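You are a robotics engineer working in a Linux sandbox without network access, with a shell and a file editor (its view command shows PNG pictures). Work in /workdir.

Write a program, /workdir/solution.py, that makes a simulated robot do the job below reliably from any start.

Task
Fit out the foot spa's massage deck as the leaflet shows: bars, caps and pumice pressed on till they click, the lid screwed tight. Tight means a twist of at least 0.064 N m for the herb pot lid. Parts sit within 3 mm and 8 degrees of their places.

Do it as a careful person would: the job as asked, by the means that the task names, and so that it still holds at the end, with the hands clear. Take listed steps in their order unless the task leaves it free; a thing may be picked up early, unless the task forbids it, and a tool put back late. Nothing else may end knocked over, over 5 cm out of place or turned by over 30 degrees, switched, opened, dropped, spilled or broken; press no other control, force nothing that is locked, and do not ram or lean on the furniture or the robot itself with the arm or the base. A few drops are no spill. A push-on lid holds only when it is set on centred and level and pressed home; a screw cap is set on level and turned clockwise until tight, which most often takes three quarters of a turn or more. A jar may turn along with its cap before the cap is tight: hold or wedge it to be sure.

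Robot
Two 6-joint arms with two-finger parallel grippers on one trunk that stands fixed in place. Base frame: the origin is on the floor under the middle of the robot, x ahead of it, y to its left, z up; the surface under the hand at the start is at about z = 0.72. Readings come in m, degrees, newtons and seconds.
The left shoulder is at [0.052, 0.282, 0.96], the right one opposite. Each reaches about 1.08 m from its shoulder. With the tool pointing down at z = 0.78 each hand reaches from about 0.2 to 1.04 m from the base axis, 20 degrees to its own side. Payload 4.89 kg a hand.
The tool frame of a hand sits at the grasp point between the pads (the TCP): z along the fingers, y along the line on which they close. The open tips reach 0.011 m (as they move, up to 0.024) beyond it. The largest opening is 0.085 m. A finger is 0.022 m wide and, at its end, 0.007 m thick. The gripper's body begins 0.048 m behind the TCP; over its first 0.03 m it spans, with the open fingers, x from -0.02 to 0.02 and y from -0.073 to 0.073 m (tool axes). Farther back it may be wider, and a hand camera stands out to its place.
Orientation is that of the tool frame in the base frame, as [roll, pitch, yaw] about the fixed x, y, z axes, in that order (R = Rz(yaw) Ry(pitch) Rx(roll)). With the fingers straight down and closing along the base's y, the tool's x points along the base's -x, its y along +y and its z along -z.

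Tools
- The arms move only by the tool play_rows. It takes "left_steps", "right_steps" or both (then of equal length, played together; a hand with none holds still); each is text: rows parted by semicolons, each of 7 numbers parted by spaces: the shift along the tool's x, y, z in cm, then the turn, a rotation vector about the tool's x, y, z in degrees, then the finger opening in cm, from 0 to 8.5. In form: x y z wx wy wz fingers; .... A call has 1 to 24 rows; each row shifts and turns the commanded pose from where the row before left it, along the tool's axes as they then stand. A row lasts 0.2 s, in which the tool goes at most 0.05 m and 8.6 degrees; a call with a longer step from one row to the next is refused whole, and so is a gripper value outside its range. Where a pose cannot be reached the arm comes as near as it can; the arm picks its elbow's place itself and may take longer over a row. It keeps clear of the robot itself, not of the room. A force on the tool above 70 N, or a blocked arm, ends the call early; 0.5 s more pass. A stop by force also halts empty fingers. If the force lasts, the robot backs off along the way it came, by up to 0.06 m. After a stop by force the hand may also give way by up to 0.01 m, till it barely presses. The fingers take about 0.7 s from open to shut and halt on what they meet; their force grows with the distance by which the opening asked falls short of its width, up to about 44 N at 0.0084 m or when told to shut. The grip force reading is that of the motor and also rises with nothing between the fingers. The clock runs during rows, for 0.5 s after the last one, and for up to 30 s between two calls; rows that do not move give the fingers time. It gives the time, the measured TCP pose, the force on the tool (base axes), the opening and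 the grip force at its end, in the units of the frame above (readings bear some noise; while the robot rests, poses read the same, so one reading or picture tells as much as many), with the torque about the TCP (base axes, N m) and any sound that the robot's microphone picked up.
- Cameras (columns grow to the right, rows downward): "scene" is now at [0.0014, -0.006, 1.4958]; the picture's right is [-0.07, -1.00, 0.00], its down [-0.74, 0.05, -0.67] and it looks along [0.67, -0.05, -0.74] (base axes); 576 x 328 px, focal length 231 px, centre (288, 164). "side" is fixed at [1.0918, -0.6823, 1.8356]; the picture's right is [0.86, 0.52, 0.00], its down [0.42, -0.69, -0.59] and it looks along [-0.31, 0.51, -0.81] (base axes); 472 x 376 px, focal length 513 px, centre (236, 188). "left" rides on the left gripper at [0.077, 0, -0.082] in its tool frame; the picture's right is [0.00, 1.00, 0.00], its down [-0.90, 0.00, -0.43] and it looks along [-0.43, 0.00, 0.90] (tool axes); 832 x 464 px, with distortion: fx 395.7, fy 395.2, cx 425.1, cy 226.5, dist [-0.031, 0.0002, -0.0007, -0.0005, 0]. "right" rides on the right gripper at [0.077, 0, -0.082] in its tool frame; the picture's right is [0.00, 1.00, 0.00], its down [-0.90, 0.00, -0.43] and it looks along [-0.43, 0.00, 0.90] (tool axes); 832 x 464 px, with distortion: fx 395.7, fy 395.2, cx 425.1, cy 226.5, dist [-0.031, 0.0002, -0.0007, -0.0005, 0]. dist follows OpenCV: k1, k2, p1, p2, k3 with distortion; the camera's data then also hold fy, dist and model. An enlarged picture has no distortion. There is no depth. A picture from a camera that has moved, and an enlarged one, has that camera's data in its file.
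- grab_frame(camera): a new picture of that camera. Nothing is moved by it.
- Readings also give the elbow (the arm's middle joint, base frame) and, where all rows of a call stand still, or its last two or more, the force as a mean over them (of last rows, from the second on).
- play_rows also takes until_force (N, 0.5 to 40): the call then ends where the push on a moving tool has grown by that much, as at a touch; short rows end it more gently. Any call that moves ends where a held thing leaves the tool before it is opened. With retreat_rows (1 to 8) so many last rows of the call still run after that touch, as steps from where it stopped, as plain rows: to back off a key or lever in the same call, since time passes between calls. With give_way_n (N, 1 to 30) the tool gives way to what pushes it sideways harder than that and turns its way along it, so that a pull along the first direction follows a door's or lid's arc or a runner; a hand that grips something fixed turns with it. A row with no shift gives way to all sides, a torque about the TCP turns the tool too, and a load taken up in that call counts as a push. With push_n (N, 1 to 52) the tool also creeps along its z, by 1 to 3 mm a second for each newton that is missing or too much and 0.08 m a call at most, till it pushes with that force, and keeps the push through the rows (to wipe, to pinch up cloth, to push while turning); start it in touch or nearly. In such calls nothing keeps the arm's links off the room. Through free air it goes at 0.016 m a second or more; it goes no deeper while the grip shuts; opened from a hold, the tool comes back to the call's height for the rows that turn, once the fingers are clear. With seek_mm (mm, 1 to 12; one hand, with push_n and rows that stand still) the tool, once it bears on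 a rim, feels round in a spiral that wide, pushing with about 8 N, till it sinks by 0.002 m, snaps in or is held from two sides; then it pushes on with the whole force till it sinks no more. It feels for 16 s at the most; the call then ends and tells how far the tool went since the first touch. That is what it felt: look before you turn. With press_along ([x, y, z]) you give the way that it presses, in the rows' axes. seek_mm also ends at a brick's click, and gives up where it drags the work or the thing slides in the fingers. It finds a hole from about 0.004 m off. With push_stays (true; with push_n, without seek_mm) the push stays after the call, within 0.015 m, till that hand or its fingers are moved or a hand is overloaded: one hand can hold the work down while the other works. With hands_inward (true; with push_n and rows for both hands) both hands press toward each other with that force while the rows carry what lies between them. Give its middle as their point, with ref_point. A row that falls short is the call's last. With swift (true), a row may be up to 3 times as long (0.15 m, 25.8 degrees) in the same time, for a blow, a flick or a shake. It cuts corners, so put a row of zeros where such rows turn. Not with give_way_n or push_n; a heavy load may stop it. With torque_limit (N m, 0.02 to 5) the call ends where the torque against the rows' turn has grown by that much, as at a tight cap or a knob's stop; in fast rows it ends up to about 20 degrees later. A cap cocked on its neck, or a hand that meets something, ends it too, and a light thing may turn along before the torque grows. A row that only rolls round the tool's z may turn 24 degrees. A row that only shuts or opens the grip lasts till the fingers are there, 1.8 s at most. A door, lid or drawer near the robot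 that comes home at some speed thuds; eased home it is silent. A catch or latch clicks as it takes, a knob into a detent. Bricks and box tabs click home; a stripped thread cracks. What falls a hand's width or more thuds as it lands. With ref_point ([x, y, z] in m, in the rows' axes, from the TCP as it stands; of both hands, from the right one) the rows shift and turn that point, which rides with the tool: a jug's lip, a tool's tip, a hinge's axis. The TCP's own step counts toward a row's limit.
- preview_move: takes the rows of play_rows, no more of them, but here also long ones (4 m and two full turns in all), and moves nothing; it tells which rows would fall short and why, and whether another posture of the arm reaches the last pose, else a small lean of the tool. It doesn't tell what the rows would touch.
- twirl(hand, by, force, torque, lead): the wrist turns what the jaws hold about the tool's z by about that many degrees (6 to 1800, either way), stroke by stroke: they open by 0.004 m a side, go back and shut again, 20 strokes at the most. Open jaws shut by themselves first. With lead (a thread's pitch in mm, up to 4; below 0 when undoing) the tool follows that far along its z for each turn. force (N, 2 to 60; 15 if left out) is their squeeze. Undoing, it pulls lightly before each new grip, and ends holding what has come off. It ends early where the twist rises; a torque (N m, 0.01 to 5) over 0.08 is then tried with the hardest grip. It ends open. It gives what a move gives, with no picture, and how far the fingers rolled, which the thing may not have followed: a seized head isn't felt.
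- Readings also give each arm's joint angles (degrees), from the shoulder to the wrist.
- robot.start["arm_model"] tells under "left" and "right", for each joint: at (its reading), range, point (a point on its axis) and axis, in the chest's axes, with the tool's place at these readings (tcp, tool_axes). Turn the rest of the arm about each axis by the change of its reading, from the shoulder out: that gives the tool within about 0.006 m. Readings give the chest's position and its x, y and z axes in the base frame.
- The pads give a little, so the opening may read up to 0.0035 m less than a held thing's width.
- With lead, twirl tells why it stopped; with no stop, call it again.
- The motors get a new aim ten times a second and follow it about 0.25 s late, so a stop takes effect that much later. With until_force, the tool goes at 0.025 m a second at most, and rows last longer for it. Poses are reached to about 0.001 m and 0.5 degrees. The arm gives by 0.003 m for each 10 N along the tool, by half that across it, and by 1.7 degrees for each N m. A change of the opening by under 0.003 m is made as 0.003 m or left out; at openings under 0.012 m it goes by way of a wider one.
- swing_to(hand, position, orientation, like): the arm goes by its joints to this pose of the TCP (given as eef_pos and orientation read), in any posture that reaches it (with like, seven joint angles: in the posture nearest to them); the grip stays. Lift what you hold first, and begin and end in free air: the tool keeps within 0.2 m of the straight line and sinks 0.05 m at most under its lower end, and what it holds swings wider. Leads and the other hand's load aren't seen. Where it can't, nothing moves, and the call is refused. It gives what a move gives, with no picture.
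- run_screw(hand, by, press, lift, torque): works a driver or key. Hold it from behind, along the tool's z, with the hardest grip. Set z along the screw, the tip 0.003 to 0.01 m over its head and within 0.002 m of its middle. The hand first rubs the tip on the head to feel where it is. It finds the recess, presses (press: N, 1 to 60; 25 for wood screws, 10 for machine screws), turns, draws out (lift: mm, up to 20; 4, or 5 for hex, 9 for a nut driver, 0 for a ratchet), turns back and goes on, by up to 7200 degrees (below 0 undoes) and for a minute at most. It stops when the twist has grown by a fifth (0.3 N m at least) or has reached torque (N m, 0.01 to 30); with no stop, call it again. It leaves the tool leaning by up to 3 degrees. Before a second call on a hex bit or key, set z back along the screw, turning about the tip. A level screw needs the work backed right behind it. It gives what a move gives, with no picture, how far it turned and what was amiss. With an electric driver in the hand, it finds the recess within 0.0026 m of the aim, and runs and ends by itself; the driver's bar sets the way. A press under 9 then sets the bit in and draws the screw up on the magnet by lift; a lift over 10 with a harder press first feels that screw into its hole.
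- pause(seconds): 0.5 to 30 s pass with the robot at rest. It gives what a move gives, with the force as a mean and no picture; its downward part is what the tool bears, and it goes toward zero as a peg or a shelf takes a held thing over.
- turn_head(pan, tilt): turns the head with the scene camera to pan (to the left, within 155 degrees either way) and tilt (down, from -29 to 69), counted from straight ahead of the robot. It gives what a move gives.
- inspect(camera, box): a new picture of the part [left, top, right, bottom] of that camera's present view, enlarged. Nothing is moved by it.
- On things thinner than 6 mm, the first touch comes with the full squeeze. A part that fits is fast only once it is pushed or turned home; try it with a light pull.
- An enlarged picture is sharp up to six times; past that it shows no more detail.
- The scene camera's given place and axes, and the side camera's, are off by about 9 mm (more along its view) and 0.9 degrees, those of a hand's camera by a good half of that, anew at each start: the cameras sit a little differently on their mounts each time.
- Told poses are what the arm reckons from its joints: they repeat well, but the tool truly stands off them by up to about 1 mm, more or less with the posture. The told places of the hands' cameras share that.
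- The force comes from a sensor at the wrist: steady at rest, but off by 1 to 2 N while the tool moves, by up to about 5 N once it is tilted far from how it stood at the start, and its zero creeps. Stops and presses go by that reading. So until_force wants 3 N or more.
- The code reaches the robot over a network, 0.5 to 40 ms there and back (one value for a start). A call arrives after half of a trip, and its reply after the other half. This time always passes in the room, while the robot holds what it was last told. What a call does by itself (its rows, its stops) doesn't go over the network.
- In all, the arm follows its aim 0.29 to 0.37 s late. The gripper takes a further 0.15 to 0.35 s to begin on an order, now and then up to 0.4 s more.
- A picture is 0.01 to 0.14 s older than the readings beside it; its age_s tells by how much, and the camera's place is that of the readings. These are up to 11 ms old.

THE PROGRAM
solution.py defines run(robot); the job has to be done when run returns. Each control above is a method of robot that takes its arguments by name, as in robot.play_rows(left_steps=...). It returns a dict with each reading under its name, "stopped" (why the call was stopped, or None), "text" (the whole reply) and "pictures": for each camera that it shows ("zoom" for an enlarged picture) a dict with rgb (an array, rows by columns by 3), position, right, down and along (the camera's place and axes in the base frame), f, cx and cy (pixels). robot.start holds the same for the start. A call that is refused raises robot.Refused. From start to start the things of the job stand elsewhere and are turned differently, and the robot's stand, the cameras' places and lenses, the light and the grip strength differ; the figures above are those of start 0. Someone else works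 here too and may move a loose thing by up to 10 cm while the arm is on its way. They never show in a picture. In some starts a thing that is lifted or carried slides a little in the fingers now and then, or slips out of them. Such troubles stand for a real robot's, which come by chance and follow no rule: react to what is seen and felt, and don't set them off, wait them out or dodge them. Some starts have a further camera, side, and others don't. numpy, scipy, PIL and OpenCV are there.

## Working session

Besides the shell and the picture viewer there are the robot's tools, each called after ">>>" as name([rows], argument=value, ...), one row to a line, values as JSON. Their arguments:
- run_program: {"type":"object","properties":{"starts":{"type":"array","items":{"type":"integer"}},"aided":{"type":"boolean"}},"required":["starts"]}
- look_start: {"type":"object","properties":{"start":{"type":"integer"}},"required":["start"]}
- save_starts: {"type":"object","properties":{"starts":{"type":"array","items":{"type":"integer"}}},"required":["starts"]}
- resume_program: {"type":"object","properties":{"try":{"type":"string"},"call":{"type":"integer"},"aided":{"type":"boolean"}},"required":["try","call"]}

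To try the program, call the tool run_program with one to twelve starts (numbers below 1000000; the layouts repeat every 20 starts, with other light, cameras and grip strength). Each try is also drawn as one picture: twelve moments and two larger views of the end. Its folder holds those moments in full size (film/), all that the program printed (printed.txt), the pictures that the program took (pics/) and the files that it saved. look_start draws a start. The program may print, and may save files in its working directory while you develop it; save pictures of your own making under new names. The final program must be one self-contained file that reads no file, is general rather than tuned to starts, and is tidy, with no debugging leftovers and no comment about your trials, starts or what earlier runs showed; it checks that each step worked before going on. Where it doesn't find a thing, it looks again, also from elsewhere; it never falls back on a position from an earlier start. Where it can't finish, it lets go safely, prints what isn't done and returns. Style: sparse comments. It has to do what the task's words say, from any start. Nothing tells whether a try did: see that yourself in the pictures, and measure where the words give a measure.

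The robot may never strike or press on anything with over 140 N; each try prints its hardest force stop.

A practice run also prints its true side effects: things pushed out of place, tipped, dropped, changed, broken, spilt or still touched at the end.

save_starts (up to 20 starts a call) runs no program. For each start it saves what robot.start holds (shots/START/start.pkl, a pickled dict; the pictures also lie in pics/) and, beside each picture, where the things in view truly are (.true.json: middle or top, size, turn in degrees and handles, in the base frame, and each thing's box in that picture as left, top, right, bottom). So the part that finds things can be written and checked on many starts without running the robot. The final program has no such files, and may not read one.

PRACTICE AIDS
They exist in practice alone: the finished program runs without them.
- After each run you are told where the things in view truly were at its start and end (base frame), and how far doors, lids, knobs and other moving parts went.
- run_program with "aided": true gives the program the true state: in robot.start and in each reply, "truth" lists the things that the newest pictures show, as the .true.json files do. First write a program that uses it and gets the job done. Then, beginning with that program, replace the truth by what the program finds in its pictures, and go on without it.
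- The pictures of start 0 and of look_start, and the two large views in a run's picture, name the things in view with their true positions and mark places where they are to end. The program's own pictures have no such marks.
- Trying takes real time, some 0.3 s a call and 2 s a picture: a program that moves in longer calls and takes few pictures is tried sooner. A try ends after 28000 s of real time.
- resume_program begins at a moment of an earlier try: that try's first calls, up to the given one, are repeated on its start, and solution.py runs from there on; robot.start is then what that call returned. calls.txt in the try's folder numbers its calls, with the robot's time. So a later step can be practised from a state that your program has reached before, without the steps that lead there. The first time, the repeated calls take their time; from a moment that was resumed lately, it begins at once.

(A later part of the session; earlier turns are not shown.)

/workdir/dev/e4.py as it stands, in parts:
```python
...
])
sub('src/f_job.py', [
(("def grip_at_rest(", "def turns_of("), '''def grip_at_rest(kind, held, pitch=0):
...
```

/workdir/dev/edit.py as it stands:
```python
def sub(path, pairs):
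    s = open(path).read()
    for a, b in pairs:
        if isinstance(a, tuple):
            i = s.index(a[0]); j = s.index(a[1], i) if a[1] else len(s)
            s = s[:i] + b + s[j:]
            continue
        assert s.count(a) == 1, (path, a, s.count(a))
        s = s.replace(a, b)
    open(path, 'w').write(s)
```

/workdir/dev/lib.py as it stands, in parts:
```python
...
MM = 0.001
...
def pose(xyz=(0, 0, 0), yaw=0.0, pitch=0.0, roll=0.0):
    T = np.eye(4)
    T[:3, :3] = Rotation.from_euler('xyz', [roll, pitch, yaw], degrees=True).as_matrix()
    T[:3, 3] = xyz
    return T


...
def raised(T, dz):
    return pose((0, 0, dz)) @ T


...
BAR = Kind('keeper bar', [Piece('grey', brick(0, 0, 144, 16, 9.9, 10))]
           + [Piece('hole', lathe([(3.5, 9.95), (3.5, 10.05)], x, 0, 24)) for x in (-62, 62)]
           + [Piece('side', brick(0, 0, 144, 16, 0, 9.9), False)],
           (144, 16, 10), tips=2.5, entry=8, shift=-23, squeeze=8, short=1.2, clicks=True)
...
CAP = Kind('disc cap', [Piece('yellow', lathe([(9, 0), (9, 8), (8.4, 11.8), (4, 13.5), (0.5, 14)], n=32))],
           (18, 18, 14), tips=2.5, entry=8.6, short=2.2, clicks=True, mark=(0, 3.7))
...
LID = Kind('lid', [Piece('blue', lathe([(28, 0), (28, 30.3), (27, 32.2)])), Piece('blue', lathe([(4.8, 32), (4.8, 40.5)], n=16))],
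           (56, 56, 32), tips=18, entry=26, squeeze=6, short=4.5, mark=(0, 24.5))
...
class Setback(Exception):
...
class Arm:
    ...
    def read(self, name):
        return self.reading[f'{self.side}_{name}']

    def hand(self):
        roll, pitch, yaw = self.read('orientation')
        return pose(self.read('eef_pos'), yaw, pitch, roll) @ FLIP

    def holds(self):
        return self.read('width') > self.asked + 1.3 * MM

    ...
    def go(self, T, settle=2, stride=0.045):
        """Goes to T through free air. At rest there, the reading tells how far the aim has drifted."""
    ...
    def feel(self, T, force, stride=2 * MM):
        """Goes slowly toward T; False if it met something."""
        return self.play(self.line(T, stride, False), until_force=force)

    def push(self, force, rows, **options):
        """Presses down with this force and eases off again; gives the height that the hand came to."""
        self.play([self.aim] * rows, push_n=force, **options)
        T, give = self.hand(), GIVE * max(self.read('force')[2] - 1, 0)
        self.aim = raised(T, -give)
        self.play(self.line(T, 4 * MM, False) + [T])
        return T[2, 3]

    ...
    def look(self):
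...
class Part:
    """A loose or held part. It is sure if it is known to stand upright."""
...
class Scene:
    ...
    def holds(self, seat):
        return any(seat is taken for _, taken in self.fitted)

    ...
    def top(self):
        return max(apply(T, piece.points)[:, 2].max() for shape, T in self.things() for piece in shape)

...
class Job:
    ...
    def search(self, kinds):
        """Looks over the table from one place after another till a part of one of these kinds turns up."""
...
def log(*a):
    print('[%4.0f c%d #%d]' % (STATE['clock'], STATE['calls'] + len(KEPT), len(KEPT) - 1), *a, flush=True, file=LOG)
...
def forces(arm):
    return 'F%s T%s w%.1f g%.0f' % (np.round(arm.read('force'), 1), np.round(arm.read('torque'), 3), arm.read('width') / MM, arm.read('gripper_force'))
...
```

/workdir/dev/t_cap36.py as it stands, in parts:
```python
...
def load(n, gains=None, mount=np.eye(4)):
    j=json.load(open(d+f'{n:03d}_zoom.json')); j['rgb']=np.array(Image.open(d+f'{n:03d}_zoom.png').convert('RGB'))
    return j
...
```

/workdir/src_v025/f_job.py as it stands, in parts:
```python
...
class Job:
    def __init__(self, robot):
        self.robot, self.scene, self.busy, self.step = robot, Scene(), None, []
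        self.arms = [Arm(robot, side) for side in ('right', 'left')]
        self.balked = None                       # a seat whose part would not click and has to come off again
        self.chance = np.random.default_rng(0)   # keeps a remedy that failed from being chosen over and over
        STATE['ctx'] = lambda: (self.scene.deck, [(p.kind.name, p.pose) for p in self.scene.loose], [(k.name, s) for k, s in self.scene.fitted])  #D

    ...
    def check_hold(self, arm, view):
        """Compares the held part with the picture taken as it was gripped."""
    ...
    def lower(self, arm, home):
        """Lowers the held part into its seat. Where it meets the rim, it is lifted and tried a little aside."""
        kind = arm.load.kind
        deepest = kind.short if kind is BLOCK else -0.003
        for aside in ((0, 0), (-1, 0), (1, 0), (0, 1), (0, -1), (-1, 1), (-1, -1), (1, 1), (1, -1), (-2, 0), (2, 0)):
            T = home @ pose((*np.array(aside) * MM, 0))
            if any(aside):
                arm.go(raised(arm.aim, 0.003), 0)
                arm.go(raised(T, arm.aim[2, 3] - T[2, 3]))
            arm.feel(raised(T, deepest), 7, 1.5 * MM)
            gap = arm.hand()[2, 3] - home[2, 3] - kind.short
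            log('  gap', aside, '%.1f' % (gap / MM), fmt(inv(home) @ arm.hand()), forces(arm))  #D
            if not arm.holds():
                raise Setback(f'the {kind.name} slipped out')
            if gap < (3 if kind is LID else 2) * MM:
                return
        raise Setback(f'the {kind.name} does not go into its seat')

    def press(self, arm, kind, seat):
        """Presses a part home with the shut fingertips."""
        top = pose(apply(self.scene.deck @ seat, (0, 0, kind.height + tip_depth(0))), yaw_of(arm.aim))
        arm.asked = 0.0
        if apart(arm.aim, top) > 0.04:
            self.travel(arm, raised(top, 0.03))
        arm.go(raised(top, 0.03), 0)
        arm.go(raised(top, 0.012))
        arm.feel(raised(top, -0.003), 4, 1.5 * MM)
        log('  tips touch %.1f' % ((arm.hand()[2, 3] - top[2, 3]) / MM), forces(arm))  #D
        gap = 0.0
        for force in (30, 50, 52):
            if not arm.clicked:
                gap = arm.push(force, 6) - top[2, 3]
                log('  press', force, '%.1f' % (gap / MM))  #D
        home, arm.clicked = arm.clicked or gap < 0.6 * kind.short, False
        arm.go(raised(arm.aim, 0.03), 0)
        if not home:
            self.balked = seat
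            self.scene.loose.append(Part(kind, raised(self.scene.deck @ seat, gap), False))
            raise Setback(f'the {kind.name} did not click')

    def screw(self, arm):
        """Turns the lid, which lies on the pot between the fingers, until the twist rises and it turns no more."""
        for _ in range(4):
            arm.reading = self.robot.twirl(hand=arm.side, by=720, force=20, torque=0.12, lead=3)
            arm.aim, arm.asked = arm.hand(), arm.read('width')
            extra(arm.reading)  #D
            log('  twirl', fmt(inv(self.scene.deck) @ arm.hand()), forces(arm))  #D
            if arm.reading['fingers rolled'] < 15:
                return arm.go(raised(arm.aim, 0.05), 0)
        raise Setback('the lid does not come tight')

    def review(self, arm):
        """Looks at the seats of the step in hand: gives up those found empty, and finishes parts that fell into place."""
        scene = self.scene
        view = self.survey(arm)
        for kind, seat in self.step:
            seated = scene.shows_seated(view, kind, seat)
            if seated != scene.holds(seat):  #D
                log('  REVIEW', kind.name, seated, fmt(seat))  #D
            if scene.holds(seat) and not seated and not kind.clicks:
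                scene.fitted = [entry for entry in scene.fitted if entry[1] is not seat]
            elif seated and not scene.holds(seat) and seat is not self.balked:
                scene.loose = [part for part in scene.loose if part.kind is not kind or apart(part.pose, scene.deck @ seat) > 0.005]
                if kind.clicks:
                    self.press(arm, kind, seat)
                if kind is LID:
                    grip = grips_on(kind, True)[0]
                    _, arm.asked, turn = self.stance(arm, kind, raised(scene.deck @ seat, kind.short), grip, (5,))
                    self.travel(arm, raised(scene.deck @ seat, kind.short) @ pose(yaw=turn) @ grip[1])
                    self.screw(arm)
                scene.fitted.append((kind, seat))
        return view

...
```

```bash
cd /workdir && python3 - <<'EOF'
import sys; sys.path.insert(0,'dev')
from edit import sub
sub('src/f_job.py', [
("""        self.balked = None                       # a seat whose part would not click and has to come off again
""", """        self.heard = []                          # seats whose parts were heard to click
        self.balked = None                       # a seat whose part would not click and has to come off again
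"""),
("""            if gap < (3 if kind is LID else 2) * MM:
                return
        raise""", """            if gap < (3 if kind is LID else 2) * MM:
                if any(aside):
                    self.check_hold(arm, arm.look())
                return
            if kind.clicks and kind not in self.scene.upset:
                break   # pins lead a part in, so it has likely slid; more tries would tip it, a new grip won't
        raise"""),
(("""        arm.feel(raised(top, -0.003), 4, 1.5 * MM)
        log('  tips""", """    def screw"""), """        if arm.feel(raised(top, -0.003), 4, 1.5 * MM) and not arm.clicked:
            raise Setback(f'the {kind.name} is not on its seat')
        log('  tips touch %.1f' % ((arm.hand()[2, 3] - top[2, 3]) / MM), forces(arm))  #D
        gap = 0.0
        for force in (30, 50, 52):
            if not arm.clicked:
                gap = arm.push(force, 6) - top[2, 3]
                log('  press', force, '%.1f' % (gap / MM))  #D
            if gap < -0.002:
                raise Setback(f'the {kind.name} is not on its seat')
        clicked, arm.clicked = arm.clicked, False
        arm.go(raised(arm.aim, 0.03), 0)
        if clicked:
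            self.heard.append(seat)
        elif gap > 0.6 * kind.short:
            self.balked = seat
            self.scene.loose.append(Part(kind, raised(self.scene.deck @ seat, gap), False))
            raise Setback(f'the {kind.name} did not click')

"""),
("""            if scene.holds(seat) and not seated and not kind.clicks:""",
 """            if scene.holds(seat) and not seated and not any(seat is other for other in self.heard):"""),
])
EOF
cat > dev/p_miss.py <<'EOF'


_lower, _rng, _done = Job.lower, np.random.default_rng(), {}
def lower(self, arm, home):
    kind = arm.load.kind
    n = _done[kind] = _done.get(kind, 0) + 1
    if kind.clicks and n == 1 and kind is not BAR:
        a = _rng.uniform(0, 6.28); way = np.array([np.cos(a), np.sin(a), 0])
        if _rng.random() < 0.4:
            log('INJECT miss', kind.name, way)
            return _lower(self, arm, pose(way * 3 * MM) @ home)
        if kind is CAP:
            log('INJECT let go aside', kind.name, way)
            arm.go(pose(way * 6 * MM) @ arm.aim)
            arm.feel(raised(arm.aim, -0.006), 4, 1.5 * MM)
            return
    _lower(self, arm, home)
    try:
        before = arm.load.pose
        log('TEST', kind.name)
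        self.check_hold(arm, arm.look())
    except Setback as s:
        log('FALSE ALARM', s)
    arm.load.pose = before
Job.lower = lower
EOF
python3 build.py dev/p_miss.py && sed -n '/def lower/,/def screw/p' src/f_job.py
```

```text
    def lower(self, arm, home):
        """Lowers the held part into its seat. Where it meets the rim, it is lifted and tried a little aside."""
        kind = arm.load.kind
        deepest = kind.short if kind is BLOCK else -0.003
        for aside in ((0, 0), (-1, 0), (1, 0), (0, 1), (0, -1), (-1, 1), (-1, -1), (1, 1), (1, -1), (-2, 0), (2, 0)):
            T = home @ pose((*np.array(aside) * MM, 0))
            if any(aside):
                arm.go(raised(arm.aim, 0.003), 0)
                arm.go(raised(T, arm.aim[2, 3] - T[2, 3]))
            arm.feel(raised(T, deepest), 7, 1.5 * MM)
            gap = arm.hand()[2, 3] - home[2, 3] - kind.short
            log('  gap', aside, '%.1f' % (gap / MM), fmt(inv(home) @ arm.hand()), forces(arm))  #D
            if not arm.holds():
                raise Setback(f'the {kind.name} slipped out')
            if gap < (3 if kind is LID else 2) * MM:
                if any(aside):
                    self.check_hold(arm, arm.look())
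                return
            if kind.clicks and kind not in self.scene.upset:
                break   # pins lead a part in, so it has likely slid; more tries would tip it, a new grip won't
        raise Setback(f'the {kind.name} does not go into its seat')

    def press(self, arm, kind, seat):
        """Presses a part home with the shut fingertips."""
        top = pose(apply(self.scene.deck @ seat, (0, 0, kind.height + tip_depth(0))), yaw_of(arm.aim))
        arm.asked = 0.0
        if apart(arm.aim, top) > 0.04:
            self.travel(arm, raised(top, 0.03))
        arm.go(raised(top, 0.03), 0)
        arm.go(raised(top, 0.012))
        if arm.feel(raised(top, -0.003), 4, 1.5 * MM) and not arm.clicked:
            raise Setback(f'the {kind.name} is not on its seat')
        log('  tips touch %.1f' % ((arm.hand()[2, 3] - top[2, 3]) / MM), forces(arm))  #D
        gap = 0.0
        for force in (30, 50, 52):
            if not arm.clicked:
                gap = arm.push(force, 6) - top[2, 3]
                log('  press', force, '%.1f' % (gap / MM))  #D
            if gap < -0.002:
                raise Setback(f'the {kind.name} is not on its seat')
        clicked, arm.clicked = arm.clicked, False
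        arm.go(raised(arm.aim, 0.03), 0)
        if clicked:
            self.heard.append(seat)
        elif gap > 0.6 * kind.short:
            self.balked = seat
            self.scene.loose.append(Part(kind, raised(self.scene.deck @ seat, gap), False))
            raise Setback(f'the {kind.name} did not click')

    def screw(self, arm):
```

>>> run_program(starts=[36,21,22,23,24,25,26,27])

```text
start 36: the program ran to its end; ended at 997 s after 499 calls; force stops 1, the hardest at 93 N; side effects: none; picture: runs/028_start36/film.png
truly, at the start (base frame, m): ribbed roller middle [0.815, 0.305, 0.741], turned -90.0 degrees; studded roller middle [0.815, 0.185, 0.741], turned -90.0 degrees; ribbed roller middle [0.815, 0.245, 0.741], turned -90.0 degrees; ribbed roller middle [0.705, 0.245, 0.741], turned -90.0 degrees; studded roller middle [0.705, 0.305, 0.741], turned -90.0 degrees; ribbed roller middle [0.705, 0.185, 0.741], turned -90.0 degrees; heel disc middle [0.585, 0.29, 0.734], turned -83.0 degrees; toe pad middle [0.851, -0.219, 0.736], turned 169.0 degrees; heel disc middle [0.56, 0.213, 0.734], turned 38.0 degrees; toe pad middle [0.863, -0.303, 0.736], turned -80.0 degrees; herb basket middle [0.643, -0.327, 0.743], turned 127.0 degrees; pressed herb block middle [0.706, -0.336, 0.74], turned 83.0 degrees; keeper bar middle [0.605, 0.065, 0.733], turned -89.0 degrees; keeper bar middle [0.552, 0.065, 0.733], turned -89.0 degrees; keeper bar middle [0.552, -0.115, 0.733], turned -89.0 degrees; disc cap middle [0.621, -0.08, 0.735], turned -43.0 degrees
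truly, at the end (base frame, m): ribbed roller middle [0.785, -0.047, 0.759], turned -90.0 degrees; studded roller middle [0.705, -0.001, 0.759], turned -90.0 degrees; ribbed roller middle [0.785, 0.045, 0.759], turned -90.0 degrees; ribbed roller middle [0.706, -0.047, 0.759], turned -90.0 degrees; studded roller middle [0.785, 0.0, 0.759], turned -90.0 degrees; ribbed roller middle [0.705, 0.045, 0.759], turned -90.0 degrees; heel disc middle [0.699, 0.108, 0.748], turned -83.0 degrees; toe pad middle [0.811, -0.107, 0.75], turned 90.0 degrees; heel disc middle [0.791, 0.107, 0.748], turned 39.0 degrees; toe pad middle [0.679, -0.108, 0.75], turned -91.0 degrees; herb basket middle [0.745, -0.141, 0.757], turned 128.0 degrees; pressed herb block middle [0.746, -0.142, 0.766], turned 80.0 degrees; keeper bar middle [0.825, -0.001, 0.772], turned -90.0 degrees; keeper bar middle [0.665, 0.0, 0.772], turned 90.0 degrees; keeper bar middle [0.745, 0.0, 0.772], turned 90.0 degrees; disc cap middle [0.699, 0.108, 0.763], turned 1.0 degrees
Setback: the disc cap is not on its seat.
Setback: the disc cap is not where it was.
Setback: the disc cap is not where it was.
Setback: the hand met something on its way down.
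The deck is fitted out.

start 21: the program ran to its end; ended at 1121 s after 575 calls; force stops 0; side effects: none; picture: runs/028_start21/film.png
truly, at the start (base frame, m): ribbed roller middle [0.865, 0.305, 0.741], turned -90.0 degrees; studded roller middle [0.865, 0.185, 0.741], turned -90.0 degrees; ribbed roller middle [0.865, 0.245, 0.741], turned -90.0 degrees; ribbed roller middle [0.772, 0.275, 0.741], turned -93.0 degrees; studded roller middle [0.703, 0.31, 0.741], turned -4.0 degrees; ribbed roller middle [0.755, 0.185, 0.741], turned -90.0 degrees; heel disc middle [0.635, 0.29, 0.734], turned -83.0 degrees; toe pad middle [0.866, -0.239, 0.736], turned 83.0 degrees; heel disc middle [0.635, 0.205, 0.734], turned -89.0 degrees; toe pad middle [0.906, -0.301, 0.736], turned 110.0 degrees; herb basket middle [0.615, -0.252, 0.743], turned 105.0 degrees; pressed herb block middle [0.619, -0.327, 0.74], turned -29.0 degrees; keeper bar middle [0.655, 0.065, 0.733], turned -89.0 degrees; keeper bar middle [0.602, 0.065, 0.733], turned -89.0 degrees; keeper bar middle [0.602, -0.115, 0.733], turned -89.0 degrees; disc cap middle [0.644, -0.047, 0.735], turned -137.0 degrees
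truly, at the end (base frame, m): ribbed roller middle [0.756, -0.046, 0.759], turned -90.0 degrees; studded roller middle [0.836, -0.001, 0.759], turned -90.0 degrees; ribbed roller middle [0.836, 0.045, 0.759], turned -90.0 degrees; ribbed roller middle [0.757, 0.045, 0.759], turned -90.0 degrees; studded roller middle [0.756, -0.001, 0.759], turned -90.0 degrees; ribbed roller middle [0.836, -0.047, 0.759], turned -90.0 degrees; heel disc middle [0.841, 0.107, 0.748], turned -84.0 degrees; toe pad middle [0.729, -0.107, 0.75], turned -90.0 degrees; heel disc middle [0.75, 0.107, 0.748], turned -89.0 degrees; toe pad middle [0.862, -0.108, 0.75], turned 90.0 degrees; herb basket middle [0.795, -0.143, 0.757], turned 105.0 degrees; pressed herb block middle [0.795, -0.143, 0.766], turned -31.0 degrees; keeper bar middle [0.796, -0.001, 0.772], turned -90.0 degrees; keeper bar middle [0.876, -0.001, 0.772], turned -90.0 degrees; keeper bar middle [0.716, -0.001, 0.772], turned -90.0 degrees; disc cap middle [0.75, 0.107, 0.763], turned -134.0 degrees
Setback: the ribbed roller is not between the fingers.
Setback: the disc cap does not go into its seat.
Setback: the herb basket does not go into its seat.
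The deck is fitted out.

start 22: the program ran to its end; ended at 1053 s after 522 calls; force stops 0; side effects: none; picture: runs/028_start22/film.png
truly, at the start (base frame, m): ribbed roller middle [0.815, 0.105, 0.741], turned -90.0 degrees; studded roller middle [0.825, -0.015, 0.741], turned -94.0 degrees; ribbed roller middle [0.815, 0.045, 0.741], turned -90.0 degrees; ribbed roller middle [0.705, 0.045, 0.741], turned -90.0 degrees; studded roller middle [0.705, 0.105, 0.741], turned -90.0 degrees; ribbed roller middle [0.705, -0.015, 0.741], turned -90.0 degrees; heel disc middle [0.598, 0.079, 0.734], turned 110.0 degrees; toe pad middle [0.676, -0.416, 0.736], turned 88.0 degrees; heel disc middle [0.585, 0.005, 0.734], turned -89.0 degrees; toe pad middle [0.766, -0.541, 0.736], turned -155.0 degrees; herb basket middle [0.834, -0.437, 0.743], turned 93.0 degrees; pressed herb block middle [0.654, -0.48, 0.74], turned 85.0 degrees; keeper bar middle [0.605, -0.135, 0.733], turned -89.0 degrees; keeper bar middle [0.552, -0.135, 0.733], turned -89.0 degrees; keeper bar middle [0.552, -0.315, 0.733], turned -89.0 degrees; disc cap middle [0.639, -0.03, 0.735], turned -100.0 degrees
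truly, at the end (base frame, m): ribbed roller middle [0.705, -0.154, 0.759], turned -90.0 degrees; studded roller middle [0.784, -0.2, 0.759], turned -90.0 degrees; ribbed roller middle [0.785, -0.246, 0.759], turned -90.0 degrees; ribbed roller middle [0.705, -0.246, 0.759], turned -90.0 degrees; studded roller middle [0.706, -0.2, 0.759], turned -90.0 degrees; ribbed roller middle [0.784, -0.154, 0.759], turned -90.0 degrees; heel disc middle [0.792, -0.092, 0.748], turned 95.0 degrees; toe pad middle [0.679, -0.307, 0.75], turned -90.0 degrees; heel disc middle [0.699, -0.092, 0.748], turned -89.0 degrees; toe pad middle [0.81, -0.306, 0.75], turned 90.0 degrees; herb basket middle [0.744, -0.341, 0.757], turned 95.0 degrees; pressed herb block middle [0.744, -0.341, 0.766], turned 85.0 degrees; keeper bar middle [0.825, -0.2, 0.772], turned -90.0 degrees; keeper bar middle [0.745, -0.2, 0.772], turned -90.0 degrees; keeper bar middle [0.665, -0.199, 0.772], turned -90.0 degrees; disc cap middle [0.7, -0.092, 0.763], turned -83.0 degrees
Setback: the disc cap is not on its seat.
Setback: the herb basket is not between the fingers.
The deck is fitted out.

start 23: the program ran to its end; ended at 776 s after 407 calls; force stops 0; side effects: none; picture: runs/028_start23/film.png
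truly, at the start (base frame, m): ribbed roller middle [0.665, 0.255, 0.741], turned -90.0 degrees; studded roller middle [0.692, 0.137, 0.741], turned -84.0 degrees; ribbed roller middle [0.665, 0.195, 0.741], turned -90.0 degrees; ribbed roller middle [0.555, 0.195, 0.741], turned -90.0 degrees; studded roller middle [0.555, 0.255, 0.741], turned -90.0 degrees; ribbed roller middle [0.555, 0.135, 0.741], turned -90.0 degrees; heel disc middle [0.476, 0.223, 0.734], turned -83.0 degrees; toe pad middle [0.522, -0.343, 0.736], turned -148.0 degrees; heel disc middle [0.435, 0.155, 0.734], turned -89.0 degrees; toe pad middle [0.681, -0.347, 0.736], turned 7.0 degrees; herb basket middle [0.679, -0.268, 0.743], turned -151.0 degrees; pressed herb block middle [0.617, -0.336, 0.74], turned 109.0 degrees; keeper bar middle [0.455, 0.015, 0.733], turned -89.0 degrees; keeper bar middle [0.402, 0.015, 0.733], turned -89.0 degrees; keeper bar middle [0.402, -0.165, 0.733], turned -89.0 degrees; disc cap middle [0.449, -0.135, 0.735], turned -161.0 degrees
truly, at the end (base frame, m): ribbed roller middle [0.636, -0.095, 0.759], turned -90.0 degrees; studded roller middle [0.555, -0.05, 0.759], turned -90.0 degrees; ribbed roller middle [0.636, -0.004, 0.759], turned -90.0 degrees; ribbed roller middle [0.556, -0.096, 0.759], turned -90.0 degrees; studded roller middle [0.635, -0.05, 0.759], turned -90.0 degrees; ribbed roller middle [0.555, -0.004, 0.759], turned -90.0 degrees; heel disc middle [0.642, 0.058, 0.748], turned -83.0 degrees; toe pad middle [0.662, -0.157, 0.75], turned -90.0 degrees; heel disc middle [0.55, 0.058, 0.748], turned -89.0 degrees; toe pad middle [0.529, -0.157, 0.75], turned 90.0 degrees; herb basket middle [0.596, -0.191, 0.757], turned -152.0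 degrees; pressed herb block middle [0.597, -0.191, 0.766], turned 108.0 degrees; keeper bar middle [0.675, -0.05, 0.772], turned 90.0 degrees; keeper bar middle [0.515, -0.05, 0.772], turned 90.0 degrees; keeper bar middle [0.595, -0.05, 0.772], turned 90.0 degrees; disc cap middle [0.549, 0.058, 0.763], turned -161.0 degrees
The deck is fitted out.

start 24: the program ran to its end; ended at 947 s after 462 calls; force stops 0; side effects: none; picture: runs/028_start24/film.png
truly, at the start (base frame, m): ribbed roller middle [0.715, 0.155, 0.741], turned -90.0 degrees; studded roller middle [0.715, 0.035, 0.741], turned -90.0 degrees; ribbed roller middle [0.715, 0.095, 0.741], turned -90.0 degrees; ribbed roller middle [0.605, 0.095, 0.741], turned -90.0 degrees; studded roller middle [0.605, 0.155, 0.741], turned -90.0 degrees; ribbed roller middle [0.605, 0.035, 0.741], turned -90.0 degrees; heel disc middle [0.465, 0.135, 0.734], turned -27.0 degrees; toe pad middle [0.746, -0.381, 0.736], turned 82.0 degrees; heel disc middle [0.519, 0.046, 0.734], turned 157.0 degrees; toe pad middle [0.759, -0.458, 0.736], turned -116.0 degrees; herb basket middle [0.635, -0.385, 0.743], turned -86.0 degrees; pressed herb block middle [0.468, -0.39, 0.74], turned -117.0 degrees; keeper bar middle [0.505, -0.085, 0.733], turned -89.0 degrees; keeper bar middle [0.452, -0.085, 0.733], turned -89.0 degrees; keeper bar middle [0.452, -0.265, 0.733], turned -89.0 degrees; disc cap middle [0.519, -0.19, 0.735], turned 178.0 degrees
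truly, at the end (base frame, m): ribbed roller middle [0.605, -0.105, 0.759], turned -90.0 degrees; studded roller middle [0.606, -0.151, 0.759], turned -90.0 degrees; ribbed roller middle [0.604, -0.197, 0.759], turned -90.0 degrees; ribbed roller middle [0.685, -0.196, 0.759], turned -90.0 degrees; studded roller middle [0.685, -0.151, 0.759], turned -90.0 degrees; ribbed roller middle [0.685, -0.105, 0.759], turned -90.0 degrees; heel disc middle [0.692, -0.043, 0.748], turned -30.0 degrees; toe pad middle [0.579, -0.258, 0.75], turned -90.0 degrees; heel disc middle [0.6, -0.043, 0.748], turned 157.0 degrees; toe pad middle [0.71, -0.257, 0.75], turned 90.0 degrees; herb basket middle [0.645, -0.292, 0.757], turned -86.0 degrees; pressed herb block middle [0.644, -0.292, 0.766], turned -118.0 degrees; keeper bar middle [0.725, -0.151, 0.772], turned -90.0 degrees; keeper bar middle [0.565, -0.151, 0.772], turned -90.0 degrees; keeper bar middle [0.645, -0.151, 0.772], turned 90.0 degrees; disc cap middle [0.691, -0.043, 0.763], turned 177.0 degrees
Setback: the disc cap is not on its seat.
The deck is fitted out.

start 25: the program ran to its end; ended at 982 s after 484 calls; force stops 0; side effects: none; picture: runs/028_start25/film.png
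truly, at the start (base frame, m): ribbed roller middle [0.808, 0.165, 0.741], turned -146.0 degrees; studded roller middle [0.765, 0.035, 0.741], turned -90.0 degrees; ribbed roller middle [0.765, 0.095, 0.741], turned -90.0 degrees; ribbed roller middle [0.655, 0.095, 0.741], turned -90.0 degrees; studded roller middle [0.625, 0.16, 0.741], turned 75.0 degrees; ribbed roller middle [0.655, 0.035, 0.741], turned -90.0 degrees; heel disc middle [0.535, 0.14, 0.734], turned -83.0 degrees; toe pad middle [0.748, -0.405, 0.736], turned -14.0 degrees; heel disc middle [0.525, 0.049, 0.734], turned 159.0 degrees; toe pad middle [0.781, -0.493, 0.736], turned 91.0 degrees; herb basket middle [0.685, -0.385, 0.743], turned -86.0 degrees; pressed herb block middle [0.511, -0.467, 0.74], turned -64.0 degrees; keeper bar middle [0.555, -0.085, 0.733], turned -89.0 degrees; keeper bar middle [0.502, -0.085, 0.733], turned -89.0 degrees; keeper bar middle [0.502, -0.265, 0.733], turned -89.0 degrees; disc cap middle [0.571, -0.227, 0.735], turned 37.0 degrees
truly, at the end (base frame, m): ribbed roller middle [0.736, -0.196, 0.759], turned -90.0 degrees; studded roller middle [0.736, -0.15, 0.759], turned -90.0 degrees; ribbed roller middle [0.736, -0.104, 0.759], turned -90.0 degrees; ribbed roller middle [0.655, -0.196, 0.759], turned -90.0 degrees; studded roller middle [0.655, -0.15, 0.759], turned 91.0 degrees; ribbed roller middle [0.656, -0.104, 0.759], turned -90.0 degrees; heel disc middle [0.742, -0.042, 0.748], turned -85.0 degrees; toe pad middle [0.762, -0.257, 0.75], turned 90.0 degrees; heel disc middle [0.649, -0.042, 0.748], turned 159.0 degrees; toe pad middle [0.63, -0.257, 0.75], turned -90.0 degrees; herb basket middle [0.696, -0.291, 0.757], turned -86.0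 degrees; pressed herb block middle [0.696, -0.291, 0.766], turned -64.0 degrees; keeper bar middle [0.696, -0.15, 0.772], turned 90.0 degrees; keeper bar middle [0.616, -0.15, 0.772], turned 90.0 degrees; keeper bar middle [0.776, -0.15, 0.772], turned -90.0 degrees; disc cap middle [0.742, -0.042, 0.763], turned 37.0 degrees
Setback: the disc cap is not on its seat.
Setback: the pumice does not go into its seat.
The deck is fitted out.

start 26: the program ran to its end; ended at 972 s after 481 calls; force stops 0; side effects: none; picture: runs/028_start26/film.png
truly, at the start (base frame, m): ribbed roller middle [0.765, 0.205, 0.741], turned -90.0 degrees; studded roller middle [0.765, 0.085, 0.741], turned -90.0 degrees; ribbed roller middle [0.765, 0.145, 0.741], turned -90.0 degrees; ribbed roller middle [0.655, 0.145, 0.741], turned -90.0 degrees; studded roller middle [0.655, 0.205, 0.741], turned -90.0 degrees; ribbed roller middle [0.655, 0.085, 0.741], turned -90.0 degrees; heel disc middle [0.535, 0.19, 0.734], turned -83.0 degrees; toe pad middle [0.695, -0.351, 0.736], turned -175.0 degrees; heel disc middle [0.56, 0.09, 0.734], turned 175.0 degrees; toe pad middle [0.796, -0.367, 0.736], turned 123.0 degrees; herb basket middle [0.523, -0.43, 0.743], turned 41.0 degrees; pressed herb block middle [0.504, -0.367, 0.74], turned 143.0 degrees; keeper bar middle [0.56, -0.055, 0.733], turned -95.0 degrees; keeper bar middle [0.502, -0.035, 0.733], turned -89.0 degrees; keeper bar middle [0.502, -0.215, 0.733], turned -89.0 degrees; disc cap middle [0.545, -0.176, 0.735], turned -41.0 degrees
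truly, at the end (base frame, m): ribbed roller middle [0.737, -0.147, 0.759], turned -91.0 degrees; studded roller middle [0.658, -0.099, 0.759], turned -92.0 degrees; ribbed roller middle [0.74, -0.055, 0.759], turned -92.0 degrees; ribbed roller middle [0.657, -0.145, 0.759], turned -91.0 degrees; studded roller middle [0.738, -0.101, 0.759], turned -92.0 degrees; ribbed roller middle [0.66, -0.053, 0.759], turned -92.0 degrees; heel disc middle [0.655, 0.009, 0.748], turned -85.0 degrees; toe pad middle [0.761, -0.209, 0.75], turned -92.0 degrees; heel disc middle [0.747, 0.007, 0.748], turned 174.0 degrees; toe pad middle [0.629, -0.205, 0.75], turned -91.0 degrees; herb basket middle [0.694, -0.241, 0.757], turned 39.0 degrees; pressed herb block middle [0.694, -0.241, 0.766], turned 142.0 degrees; keeper bar middle [0.778, -0.102, 0.772], turned 88.0 degrees; keeper bar middle [0.698, -0.1, 0.772], turned 88.0 degrees; keeper bar middle [0.618, -0.097, 0.772], turned 88.0 degrees; disc cap middle [0.747, 0.007, 0.763], turned -149.0 degrees
Setback: the disc cap does not go into its seat.
The deck is fitted out.

start 27: the program ran to its end; ended at 927 s after 479 calls; force stops 0; side effects: none; picture: runs/028_start27/film.png
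truly, at the start (base frame, m): ribbed roller middle [0.715, 0.305, 0.741], turned -90.0 degrees; studded roller middle [0.715, 0.185, 0.741], turned -90.0 degrees; ribbed roller middle [0.715, 0.245, 0.741], turned -90.0 degrees; ribbed roller middle [0.605, 0.245, 0.741], turned -90.0 degrees; studded roller middle [0.605, 0.305, 0.741], turned -90.0 degrees; ribbed roller middle [0.605, 0.185, 0.741], turned -90.0 degrees; heel disc middle [0.498, 0.258, 0.734], turned 92.0 degrees; toe pad middle [0.752, -0.241, 0.736], turned -151.0 degrees; heel disc middle [0.471, 0.186, 0.734], turned -69.0 degrees; toe pad middle [0.66, -0.249, 0.736], turned -81.0 degrees; herb basket middle [0.554, -0.22, 0.743], turned 93.0 degrees; pressed herb block middle [0.66, -0.32, 0.74], turned 68.0 degrees; keeper bar middle [0.505, 0.065, 0.733], turned -89.0 degrees; keeper bar middle [0.449, 0.05, 0.733], turned -69.0 degrees; keeper bar middle [0.452, -0.115, 0.733], turned -89.0 degrees; disc cap middle [0.522, -0.055, 0.735], turned -30.0 degrees
truly, at the end (base frame, m): ribbed roller middle [0.685, 0.045, 0.759], turned -91.0 degrees; studded roller middle [0.604, 0.001, 0.759], turned -91.0 degrees; ribbed roller middle [0.603, -0.045, 0.759], turned -91.0 degrees; ribbed roller middle [0.684, -0.047, 0.759], turned -91.0 degrees; studded roller middle [0.684, -0.001, 0.759], turned -91.0 degrees; ribbed roller middle [0.605, 0.046, 0.759], turned -91.0 degrees; heel disc middle [0.6, 0.109, 0.748], turned 91.0 degrees; toe pad middle [0.576, -0.106, 0.75], turned -91.0 degrees; heel disc middle [0.692, 0.107, 0.748], turned -71.0 degrees; toe pad middle [0.709, -0.109, 0.75], turned -91.0 degrees; herb basket middle [0.641, -0.142, 0.757], turned 92.0 degrees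; pressed herb block middle [0.642, -0.141, 0.766], turned 66.0 degrees; keeper bar middle [0.644, 0.0, 0.772], turned -91.0 degrees; keeper bar middle [0.724, -0.002, 0.772], turned -91.0 degrees; keeper bar middle [0.564, 0.002, 0.772], turned -91.0 degrees; disc cap middle [0.692, 0.107, 0.763], turned -31.0 degrees
Setback: the disc cap is not on its seat.
Setback: the pumice does not go into its seat.
The deck is fitted out.
```

```bash
cd /workdir; grep -c "FALSE ALARM" runs/028_start*/log.txt; grep -h -B2 "FALSE ALARM" runs/028_start*/log.txt | cut -c1-150 | head -40; python3 - <<'EOF'
import glob,re,collections,numpy as np
d=collections.defaultdict(list)
for f in glob.glob('runs/028_start*/log.txt'):
    L=open(f).read().split('\n')
    for a,b in zip(L,L[1:]):
        m=re.search(r'TEST (.*)',a); n=re.search(r'held \[.*\] ([\d.]+) (-?[\d.]+)',b)
        if m and n: d[m.group(1)].append((float(n.group(1)),float(n.group(2))))
for k,v in d.items():
    v=np.array(v); print(k,len(v),'alike',np.percentile(v[:,0],[0,50]).round(2),'slide',v[:,1].min(),v[:,1].max())
EOF
```

```text
runs/028_start21/log.txt:0
runs/028_start22/log.txt:0
runs/028_start23/log.txt:0
runs/028_start24/log.txt:0
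runs/028_start25/log.txt:0
runs/028_start26/log.txt:0
runs/028_start27/log.txt:0
runs/028_start36/log.txt:0
studded roller 16 alike [0.32 0.54] slide 0.0 0.8
ribbed roller 32 alike [0.38 0.64] slide -0.8 0.4
keeper bar 24 alike [0.46 0.62] slide 0.0 0.5
heel disc 16 alike [0.38 0.55] slide 0.0 0.8
disc cap 15 alike [0.42 0.52] slide -0.4 0.4
toe pad 16 alike [0.33 0.48] slide -0.4 0.4
herb basket 8 alike [0.36 0.5 ] slide 0.0 0.0
herb block 8 alike [0.33 0.5 ] slide 0.0 0.0
lid 8 alike [0.54 0.66] slide -0.4 0.0
pumice 7 alike [0.48 0.59] slide 0.0 0.0
```

```bash
cd /workdir && awk '/INJECT/{p=1} p{print; n++} n>75{exit}' runs/028_start36/log.txt | cut -c1-260; echo ------; grep -A45 "herb basket (" runs/028_start21/log.txt | cut -c1-200 | grep -v "~ stopped in row" | head -60
```

```text
[ 430 c237 #65] INJECT let go aside disc cap [-0.9552 -0.296   0.    ]
[ 442 c244 #65]    ~ stopped in row 10 (left hand): touch
[ 442 c244 #65]   tips touch 2.7 F[0.3 0.2 0.9] T[-0.03  0.05  0.  ] w0.0 g29
[ 445 c246 #65]   press 30 1.4
[ 447 c247 #65]    ~ stops so far: 1, the hardest at 93 N | stopped in row 6 (left hand): the force on the tool passed its limit at 93 N (the readings are from after the stop); the commanded pose is now the measured one
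[ 448 c248 #65]    ~ stops so far: 1, the hardest at 93 N
[ 448 c248 #65]   press 50 -5.3
[ 448 c248 #65] SETBACK the disc cap is not on its seat
[ 449 c249 #65]    ~ stops so far: 1, the hardest at 93 N
[ 451 c250 #65]    ~ stops so far: 1, the hardest at 93 N
[ 455 c252 #66]    ~ stops so far: 1, the hardest at 93 N
[ 455 c253 #67]   survey m0.84 s0.68 r0.11 (745.2 -0.5 728.7 | 0.0 -0.0 -0.0)
[ 460 c254 #67]    ~ stops so far: 1, the hardest at 93 N
[ 464 c256 #68]    ~ stops so far: 1, the hardest at 93 N
[ 468 c258 #69]    ~ stops so far: 1, the hardest at 93 N
[ 468 c259 #70] examine disc cap (696.7 67.1 750.8 | 0.0 0.0 0.0) (696.9 69.1 753.1 | 0.0 0.0 0.0) m0.78 s0.61 r0.03 h0.00 (696.3 67.5 750.2 | -0.5 2.4 46.2) tilt 2 misfit 0.2
[ 468 c259 #70]    ['marks [(0.0, np.float64(0.78), 2), (np.float64(-1.59), np.float64(0.81), 177)]']
[ 468 c259 #70] == nudge left disc cap 9.7 False (693.7 71.7 780.7 | 0.0 0.0 121.2) -> (736.5 97.6 780.7 | 0.0 0.0 121.2)
[ 480 c260 #70]    ~ stops so far: 1, the hardest at 93 N
[ 482 c261 #70]    ~ stops so far: 1, the hardest at 93 N
[ 487 c262 #70]    ~ stops so far: 1, the hardest at 93 N
[ 489 c263 #70]    ~ stops so far: 1, the hardest at 93 N
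[ 489 c263 #70]   nudged (736.0 97.1 780.2 | 0.1 0.2 121.2) F[-0.9 -0.8  5.7] T[-0.11  0.11  0.  ] w0.0 g26
[ 490 c264 #70]    ~ stops so far: 1, the hardest at 93 N
[ 496 c265 #70]    ~ stops so far: 1, the hardest at 93 N
[ 499 c266 #70]    ~ stops so far: 1, the hardest at 93 N
[ 503 c268 #71]    ~ stops so far: 1, the hardest at 93 N
[ 507 c270 #72]    ~ stops so far: 1, the hardest at 93 N
[ 507 c271 #73] examine disc cap (725.9 85.2 750.2 | 0.0 0.0 0.0) (738.9 93.1 751.2 | 0.0 0.0 0.0) m0.85 s0.73 r0.07 h0.00 (738.7 92.4 750.1 | -0.7 0.4 93.7) tilt 1 misfit 0.2
[ 507 c271 #73]    ['marks [(0.0, np.float64(0.85), 1), (np.float64(-2.29), np.float64(0.89), 176)]']
[ 507 c271 #73] == left disc cap (738.7 92.4 743.1 | 0.0 0.0 93.7) -> (46.0 108.0 27.1 | 0.0 0.0 0.0) 0
[ 515 c272 #73]    ~ stops so far: 1, the hardest at 93 N
[ 515 c273 #74] SETBACK the disc cap is not where it was
[ 518 c274 #74]    ~ stops so far: 1, the hardest at 93 N
[ 519 c275 #74]    ~ stops so far: 1, the hardest at 93 N
[ 522 c277 #75]    ~ stops so far: 1, the hardest at 93 N
[ 522 c278 #76]   survey m0.88 s0.68 r0.10 (745.3 -0.6 728.7 | 0.0 -0.0 -0.1)
[ 527 c279 #76]    ~ stops so far: 1, the hardest at 93 N
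[ 532 c281 #77]    ~ stops so far: 1, the hardest at 93 N
[ 536 c283 #78]    ~ stops so far: 1, the hardest at 93 N
[ 536 c284 #79] examine disc cap (739.7 91.3 749.6 | 0.0 0.0 0.0) (738.4 92.5 752.5 | 0.0 0.0 0.0) m0.77 s0.83 r0.09 h0.00 (738.7 92.2 750.1 | 2.4 3.8 135.1) tilt 5 misfit 0.3
[ 536 c284 #79]    ['marks [(0.0, np.float64(0.77), 5), (np.float64(-2.25), np.float64(0.78), 174)]']
[ 536 c284 #79] == left disc cap (738.7 92.2 743.1 | 0.0 0.0 135.1) -> (46.0 108.0 27.1 | 0.0 0.0 0.0) 0
[ 544 c285 #79]    ~ stops so far: 1, the hardest at 93 N
[ 544 c286 #79]    ~ stops so far: 1, the hardest at 93 N
[ 544 c287 #80] SETBACK the disc cap is not where it was
[ 547 c288 #80]    ~ stops so far: 1, the hardest at 93 N
[ 549 c289 #80]    ~ stops so far: 1, the hardest at 93 N
[ 552 c291 #81]    ~ stops so far: 1, the hardest at 93 N
[ 552 c292 #82]   survey m0.86 s0.68 r0.09 (745.3 -0.5 728.7 | 0.0 -0.0 -0.1)
[ 557 c293 #82]    ~ stops so far: 1, the hardest at 93 N
[ 562 c295 #83]    ~ stops so far: 1, the hardest at 93 N
[ 566 c297 #84]    ~ stops so far: 1, the hardest at 93 N
[ 566 c298 #85] examine disc cap (739.6 91.6 749.8 | 0.0 0.0 0.0) (738.4 92.1 751.2 | 0.0 0.0 0.0) m0.85 s0.74 r0.11 h0.00 (738.7 92.2 750.0 | -4.2 8.8 137.3) tilt 10 misfit 1.1
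[ 566 c298 #85]    ['marks [(0.0, np.float64(0.85), 10), (np.float64(-2.1), np.float64(0.88), 177)]']
[ 566 c298 #85] == right left disc cap (738.7 92.2 766.9 | 0.0 0.0 -36.0) w 18.3 wanted 9 -> (617.6 99.6 752.8 | 0.0 9.3 0.0) 21.6
[ 581 c299 #85]    ~ stops so far: 1, the hardest at 93 N
[ 582 c300 #85]    ~ stops so far: 1, the hardest at 93 N | stopped in row 5 (left hand): touch
[ 582 c300 #85] SETBACK the hand met something on its way down
[ 584 c301 #85]    ~ stops so far: 1, the hardest at 93 N
[ 585 c302 #85]    ~ stops so far: 1, the hardest at 93 N
[ 588 c304 #86]    ~ stops so far: 1, the hardest at 93 N
[ 588 c305 #87]   survey m0.86 s0.68 r0.10 (745.0 -0.4 728.7 | 0.0 -0.0 -0.1)
[ 594 c306 #87]    ~ stops so far: 1, the hardest at 93 N
[ 598 c308 #88]    ~ stops so far: 1, the hardest at 93 N
[ 602 c310 #89]    ~ stops so far: 1, the hardest at 93 N
[ 602 c311 #90] examine disc cap (738.7 92.2 750.0 | 0.0 0.0 0.0) (738.5 92.2 751.9 | 0.0 0.0 0.0) m0.84 s0.72 r0.11 h0.00 (738.6 92.2 750.2 | -6.4 0.4 0.1) tilt 6 misfit 0.4
[ 602 c311 #90]    ['marks [(0.0, np.float64(0.84), 6), (np.float64(-2.37), np.float64(0.79), 173)]']
[ 602 c311 #90] == right left disc cap (738.6 92.2 767.5 | 0.0 0.0 -51.0) w 18.5 wanted 5 -> (616.3 99.6 753.6 | -0.0 4.7 0.0) 21.6
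[ 617 c312 #90]    ~ stops so far: 1, the hardest at 93 N
[ 618 c313 #90]    ~ stops so far: 1, the hardest at 93 N
[ 621 c314 #90]    ~ stops so far: 1, the hardest at 93 N
[ 622 c315 #90]    ~ stops so far: 1, the hardest at 93 N
[ 622 c315 #90]   grip F[ 0.1 -0.1  0.5] T[0.01 0.01 0.03] w18.3 g18 18.5
[ 622 c315 #90]   load (0.6 -0.5 -24.2 | -6.4 0.4 51.1)
[ 624 c316 #90]    ~ stops so far: 1, the hardest at 93 N
------
[ 813 c432 #110] == right herb basket (615.6 -252.1 729.3 | 0.0 0.0 -0.0) -> (0.0 -141.0 14.0 | 0.0 0.0 0.0) 0
[ 817 c434 #111] look (615.1 -252.8 729.3 | 0.0 0.0 -0.0) 14.0 0 0.057
[ 822 c437 #112]   around m1.00 s1.00 r0.03 vs above (-0.2 0.3 -0.0 | -0.0 -0.0 0.0) z error -0.5
[ 824 c438 #112]   grip F[-0.3 -0.2  0.8] T[ 0.   -0.06  0.  ] w38.0 g17 39.0
[ 824 c438 #112]   load (-0.8 0.0 -43.4 | 0.0 0.0 0.0)
[ 830 c442 #113]   held [-4  0] 0.47 0.0  w38.0 g17
[ 830 c442 #113]   deck m0 (794.5 -0.7 729.3 | 0.0 0.0 0.3) at seat (-0.8 0.2 0.0 | 0.0 0.0 0.0)
[ 836 c444 #113]   gap (0, 0) 4.4 (-0.3 0.6 4.4 | 0.1 0.1 0.1) F[-1.6  0.6  1.9] T[-0.09  0.   -0.04] w38.0 g17
[ 841 c447 #113]   gap (-1, 0) 4.9 (-0.4 0.3 4.9 | 0.1 -0.1 0.1) F[-0.5  1.2  1.3] T[ 0.01 -0.02 -0.01] w38.0 g17
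[ 845 c450 #113]   gap (1, 0) 4.8 (0.1 0.3 4.8 | 0.1 0.2 0.2) F[-3.2  3.2  2.1] T[0.05 0.04 0.01] w38.0 g17
[ 849 c453 #113]   gap (0, 1) 4.9 (0.3 0.5 4.9 | -0.2 -0.1 -0.4) F[-3.3  1.2  2. ] T[ 0.    0.05 -0.03] w38.0 g18
[ 854 c456 #113]   gap (0, -1) 5.2 (0.4 0.1 5.2 | 0.1 -0.1 0.1) F[-2.7  3.5  1.8] T[ 0.07  0.05 -0.02] w38.0 g18
[ 858 c459 #113]   gap (-1, 1) 4.5 (-0.4 0.2 4.5 | -0.4 0.0 0.2) F[0.6 3.3 1.8] T[ 0.07  0.01 -0.01] w38.0 g17
[ 862 c462 #113]   gap (-1, -1) 5.1 (-0.6 -0.3 5.1 | 0.3 -0.2 -0.1) F[0.1 4.1 0.8] T[ 0.12 -0.01  0.  ] w38.0 g17
[ 867 c465 #113]   gap (1, 1) 4.6 (0.3 0.1 4.6 | -0.2 0.0 -0.0) F[-1.  3.  1.] T[ 0.08 -0.09  0.01] w38.0 g17
[ 871 c468 #113]   gap (1, -1) 4.9 (0.7 -0.1 4.9 | 0.2 0.3 -0.0) F[-2.4  3.2  1.2] T[ 0.05  0.08 -0.02] w38.0 g17
[ 876 c471 #113]   gap (-2, 0) 5.1 (-0.5 -0.5 5.1 | -0.0 -0.2 0.1) F[0.  3.5 0.5] T[ 0.15 -0.1   0.  ] w38.0 g18
[ 880 c474 #113]   gap (2, 0) 4.7 (0.4 -0.3 4.7 | 0.1 -0.0 0.1) F[-2.1  3.2  1.7] T[ 0.04  0.08 -0.01] w38.0 g17
[ 880 c474 #113] SETBACK the herb basket does not go into its seat
[ 892 c478 #113]   put (806.7 -220.4 772.7 | 0.0 0.0 0.3) at 0.1 F[ 0.3 -0.1  1.5] T[-0.01  0.01  0.  ] w38.0 g17
[ 901 c485 #115]   survey m0.82 s0.55 r0.11 (795.7 -1.8 729.3 | -0.0 -0.0 0.4)
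[ 914 c491 #118] examine herb basket (805.9 -220.4 744.3 | 0.0 0.0 0.0) (806.9 -221.0 758.0 | 0.0 0.0 0.0) m1.00 s1.00 r0.08 h0.00 (807.6 -221.6 744.4 | -0.0 0.1 45.0) tilt 0 misfit 0.1
[ 914 c491 #118]    ['marks [(np.float64(2.38), np.float64(1.0), 0), (0.0, np.float64(1.0), 180)]']
[ 914 c491 #118] == right herb basket (807.6 -221.6 729.3 | 0.0 0.0 45.0) -> (0.0 -141.0 14.0 | 0.0 0.0 0.0) 0
[ 920 c493 #119] look (807.6 -222.0 729.3 | 0.0 0.0 45.0) 14.0 315 0.057
[ 926 c496 #120]   around m1.00 s1.00 r0.03 vs above (0.1 0.3 0.0 | -0.0 0.0 0.0) z error 0.3
[ 928 c497 #120]   grip F[0.  0.  0.8] T[-0.01 -0.02  0.01] w38.0 g18 39.0
[ 928 c497 #120]   load (-0.4 0.0 -42.1 | 0.0 0.0 0.0)
[ 933 c501 #121]   held [-2  0] 0.50 0.0  w38.0 g18
[ 933 c501 #121]   deck m0 (794.7 -1.5 729.3 | 0.0 0.0 0.4) at seat (-1.0 0.2 0.0 | 0.0 0.0 0.0)
[ 939 c503 #121]   gap (0, 0) -0.1 (-0.2 0.3 -0.1 | 0.2 0.0 -0.1) F[-0.9 -0.4  4.2] T[-0.02 -0.01 -0.01] w38.0 g18
[ 939 c503 #121] TEST herb basket
[ 939 c504 #122]   held [-2  0] 0.42 0.0  w38.0 g18
[ 946 c508 #123]   survey m0.82 s0.53 r0.06 (795.3 -1.7 729.3 | -0.0 -0.0 0.4)
[ 946 c508 #123] == right herb block (619.5 -327.9 729.3 | 0.0 0.0 -0.0) -> (0.0 -141.0 24.0 | 0.0 0.0 0.0) 0
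[ 950 c510 #124] look (618.9 -328.0 729.3 | 0.0 0.0 -0.0) 14.0 0 0.046
[ 955 c513 #125]   around m1.00 s1.00 r0.07 vs above (-0.2 0.3 -0.0 | -0.0 -0.0 -0.0) z error -0.4
[ 957 c514 #125]   grip F[0.  0.1 0.6] T[-0.01 -0.04  0.  ] w27.6 g17 28.0
[ 957 c514 #125]   load (-0.2 0.0 -41.8 | 0.0 0.0 0.0)
[ 962 c518 #126]   held [-2  0] 0.41 0.0  w27.6 g17
[ 962 c518 #126]   deck m0 (794.6 -1.7 729.3 | 0.0 0.0 0.4) at seat (-0.8 0.0 0.0 | 0.0 0.0 0.0)
[ 968 c520 #126]   gap (0, 0) 0.6 (-0.6 0.4 3.4 | 0.1 0.1 -0.1) F[-0.1  0.1  0.9] T[-0.03 -0.03 -0.01] w27.6 g17
[ 968 c520 #126] TEST herb block
[ 968 c521 #127]   held [-3  0] 0.39 0.0  w27.6 g17
[ 974 c525 #128]   survey m0.80 s0.53 r0.07 (795.5 -1.4 729.3 | -0.0 -0.0 0.4)
[ 974 c525 #128] == right lid (784.6 -320.2 729.3 | 0.0 0.0 -0.0) -> (0.0 -141.0 22.0 | 0.0 0.0 0.0) 0
[ 978 c527 #129] look (784.4 -319.4 729.3 | 0.0 0.0 -0.0) 14.0 0 0.07400000000000001
[ 983 c530 #130]   around m0.97 s1.00 r0.16 vs above (-0.1 0.5 -0.0 | -0.0 0.0 0.0) z error -0.2
[ 986 c531 #130]   grip F[0.1 0.3 0.8] T[-0.06 -0.02 -0.01] w55.6 g22 56.0
[ 986 c531 #130]   load (0.1 0.0 -38.3 | 0.0 0.0 0.0)
[ 991 c535 #131]   held [-1  0] 0.57 0.0  w55.6 g22
[ 991 c535 #131]   deck m0 (794.8 -1.4 729.3 | 0.0 0.0 0.4) at seat (-0.8 0.0 0.0 | 0.0 0.0 0.0)
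[ 997 c537 #131]   gap (0, 0) 5.3 (-0.0 -0.2 9.8 | 0.1 0.0 -0.1) F[ 0.2  0.1 -0.1] T[-0.02  0.02 -0.02] w55.6 g22
[1001 c540 #131]   gap (-1, 0) 5.1 (-1.0 0.0 9.6 | -0.2 0.0 0.2) F[ 0.  -0.1  0.3] T[ 0.   -0.03  0.  ] w55.6 g22
[1006 c543 #131]   gap (1, 0) -0.2 (0.4 0.6 4.3 | -0.1 0.0 -0.3) F[-0.1  0.6  1.4] T[-0.05 -0.1  -0.01] w55.6 g22
[1006 c544 #132]   held [-1  0] 0.55 0.0  w55.6 g22
[1006 c544 #132] TEST lid
[1006 c545 #133]   held [-1  0] 0.54 0.0  w55.6 g22
[1059 c546 #133]    ~ fingers rolled: 531.0 | strokes: 6 | stopped: the twist at the wrist rose to the torque asked for
[1059 c546 #133]   twirl (-1.3 -140.3 61.1 | -0.2 0.0 -18.4) F[0.1 0.4 0.8] T[-0.07  0.   -0.02] w68.8 g0
```

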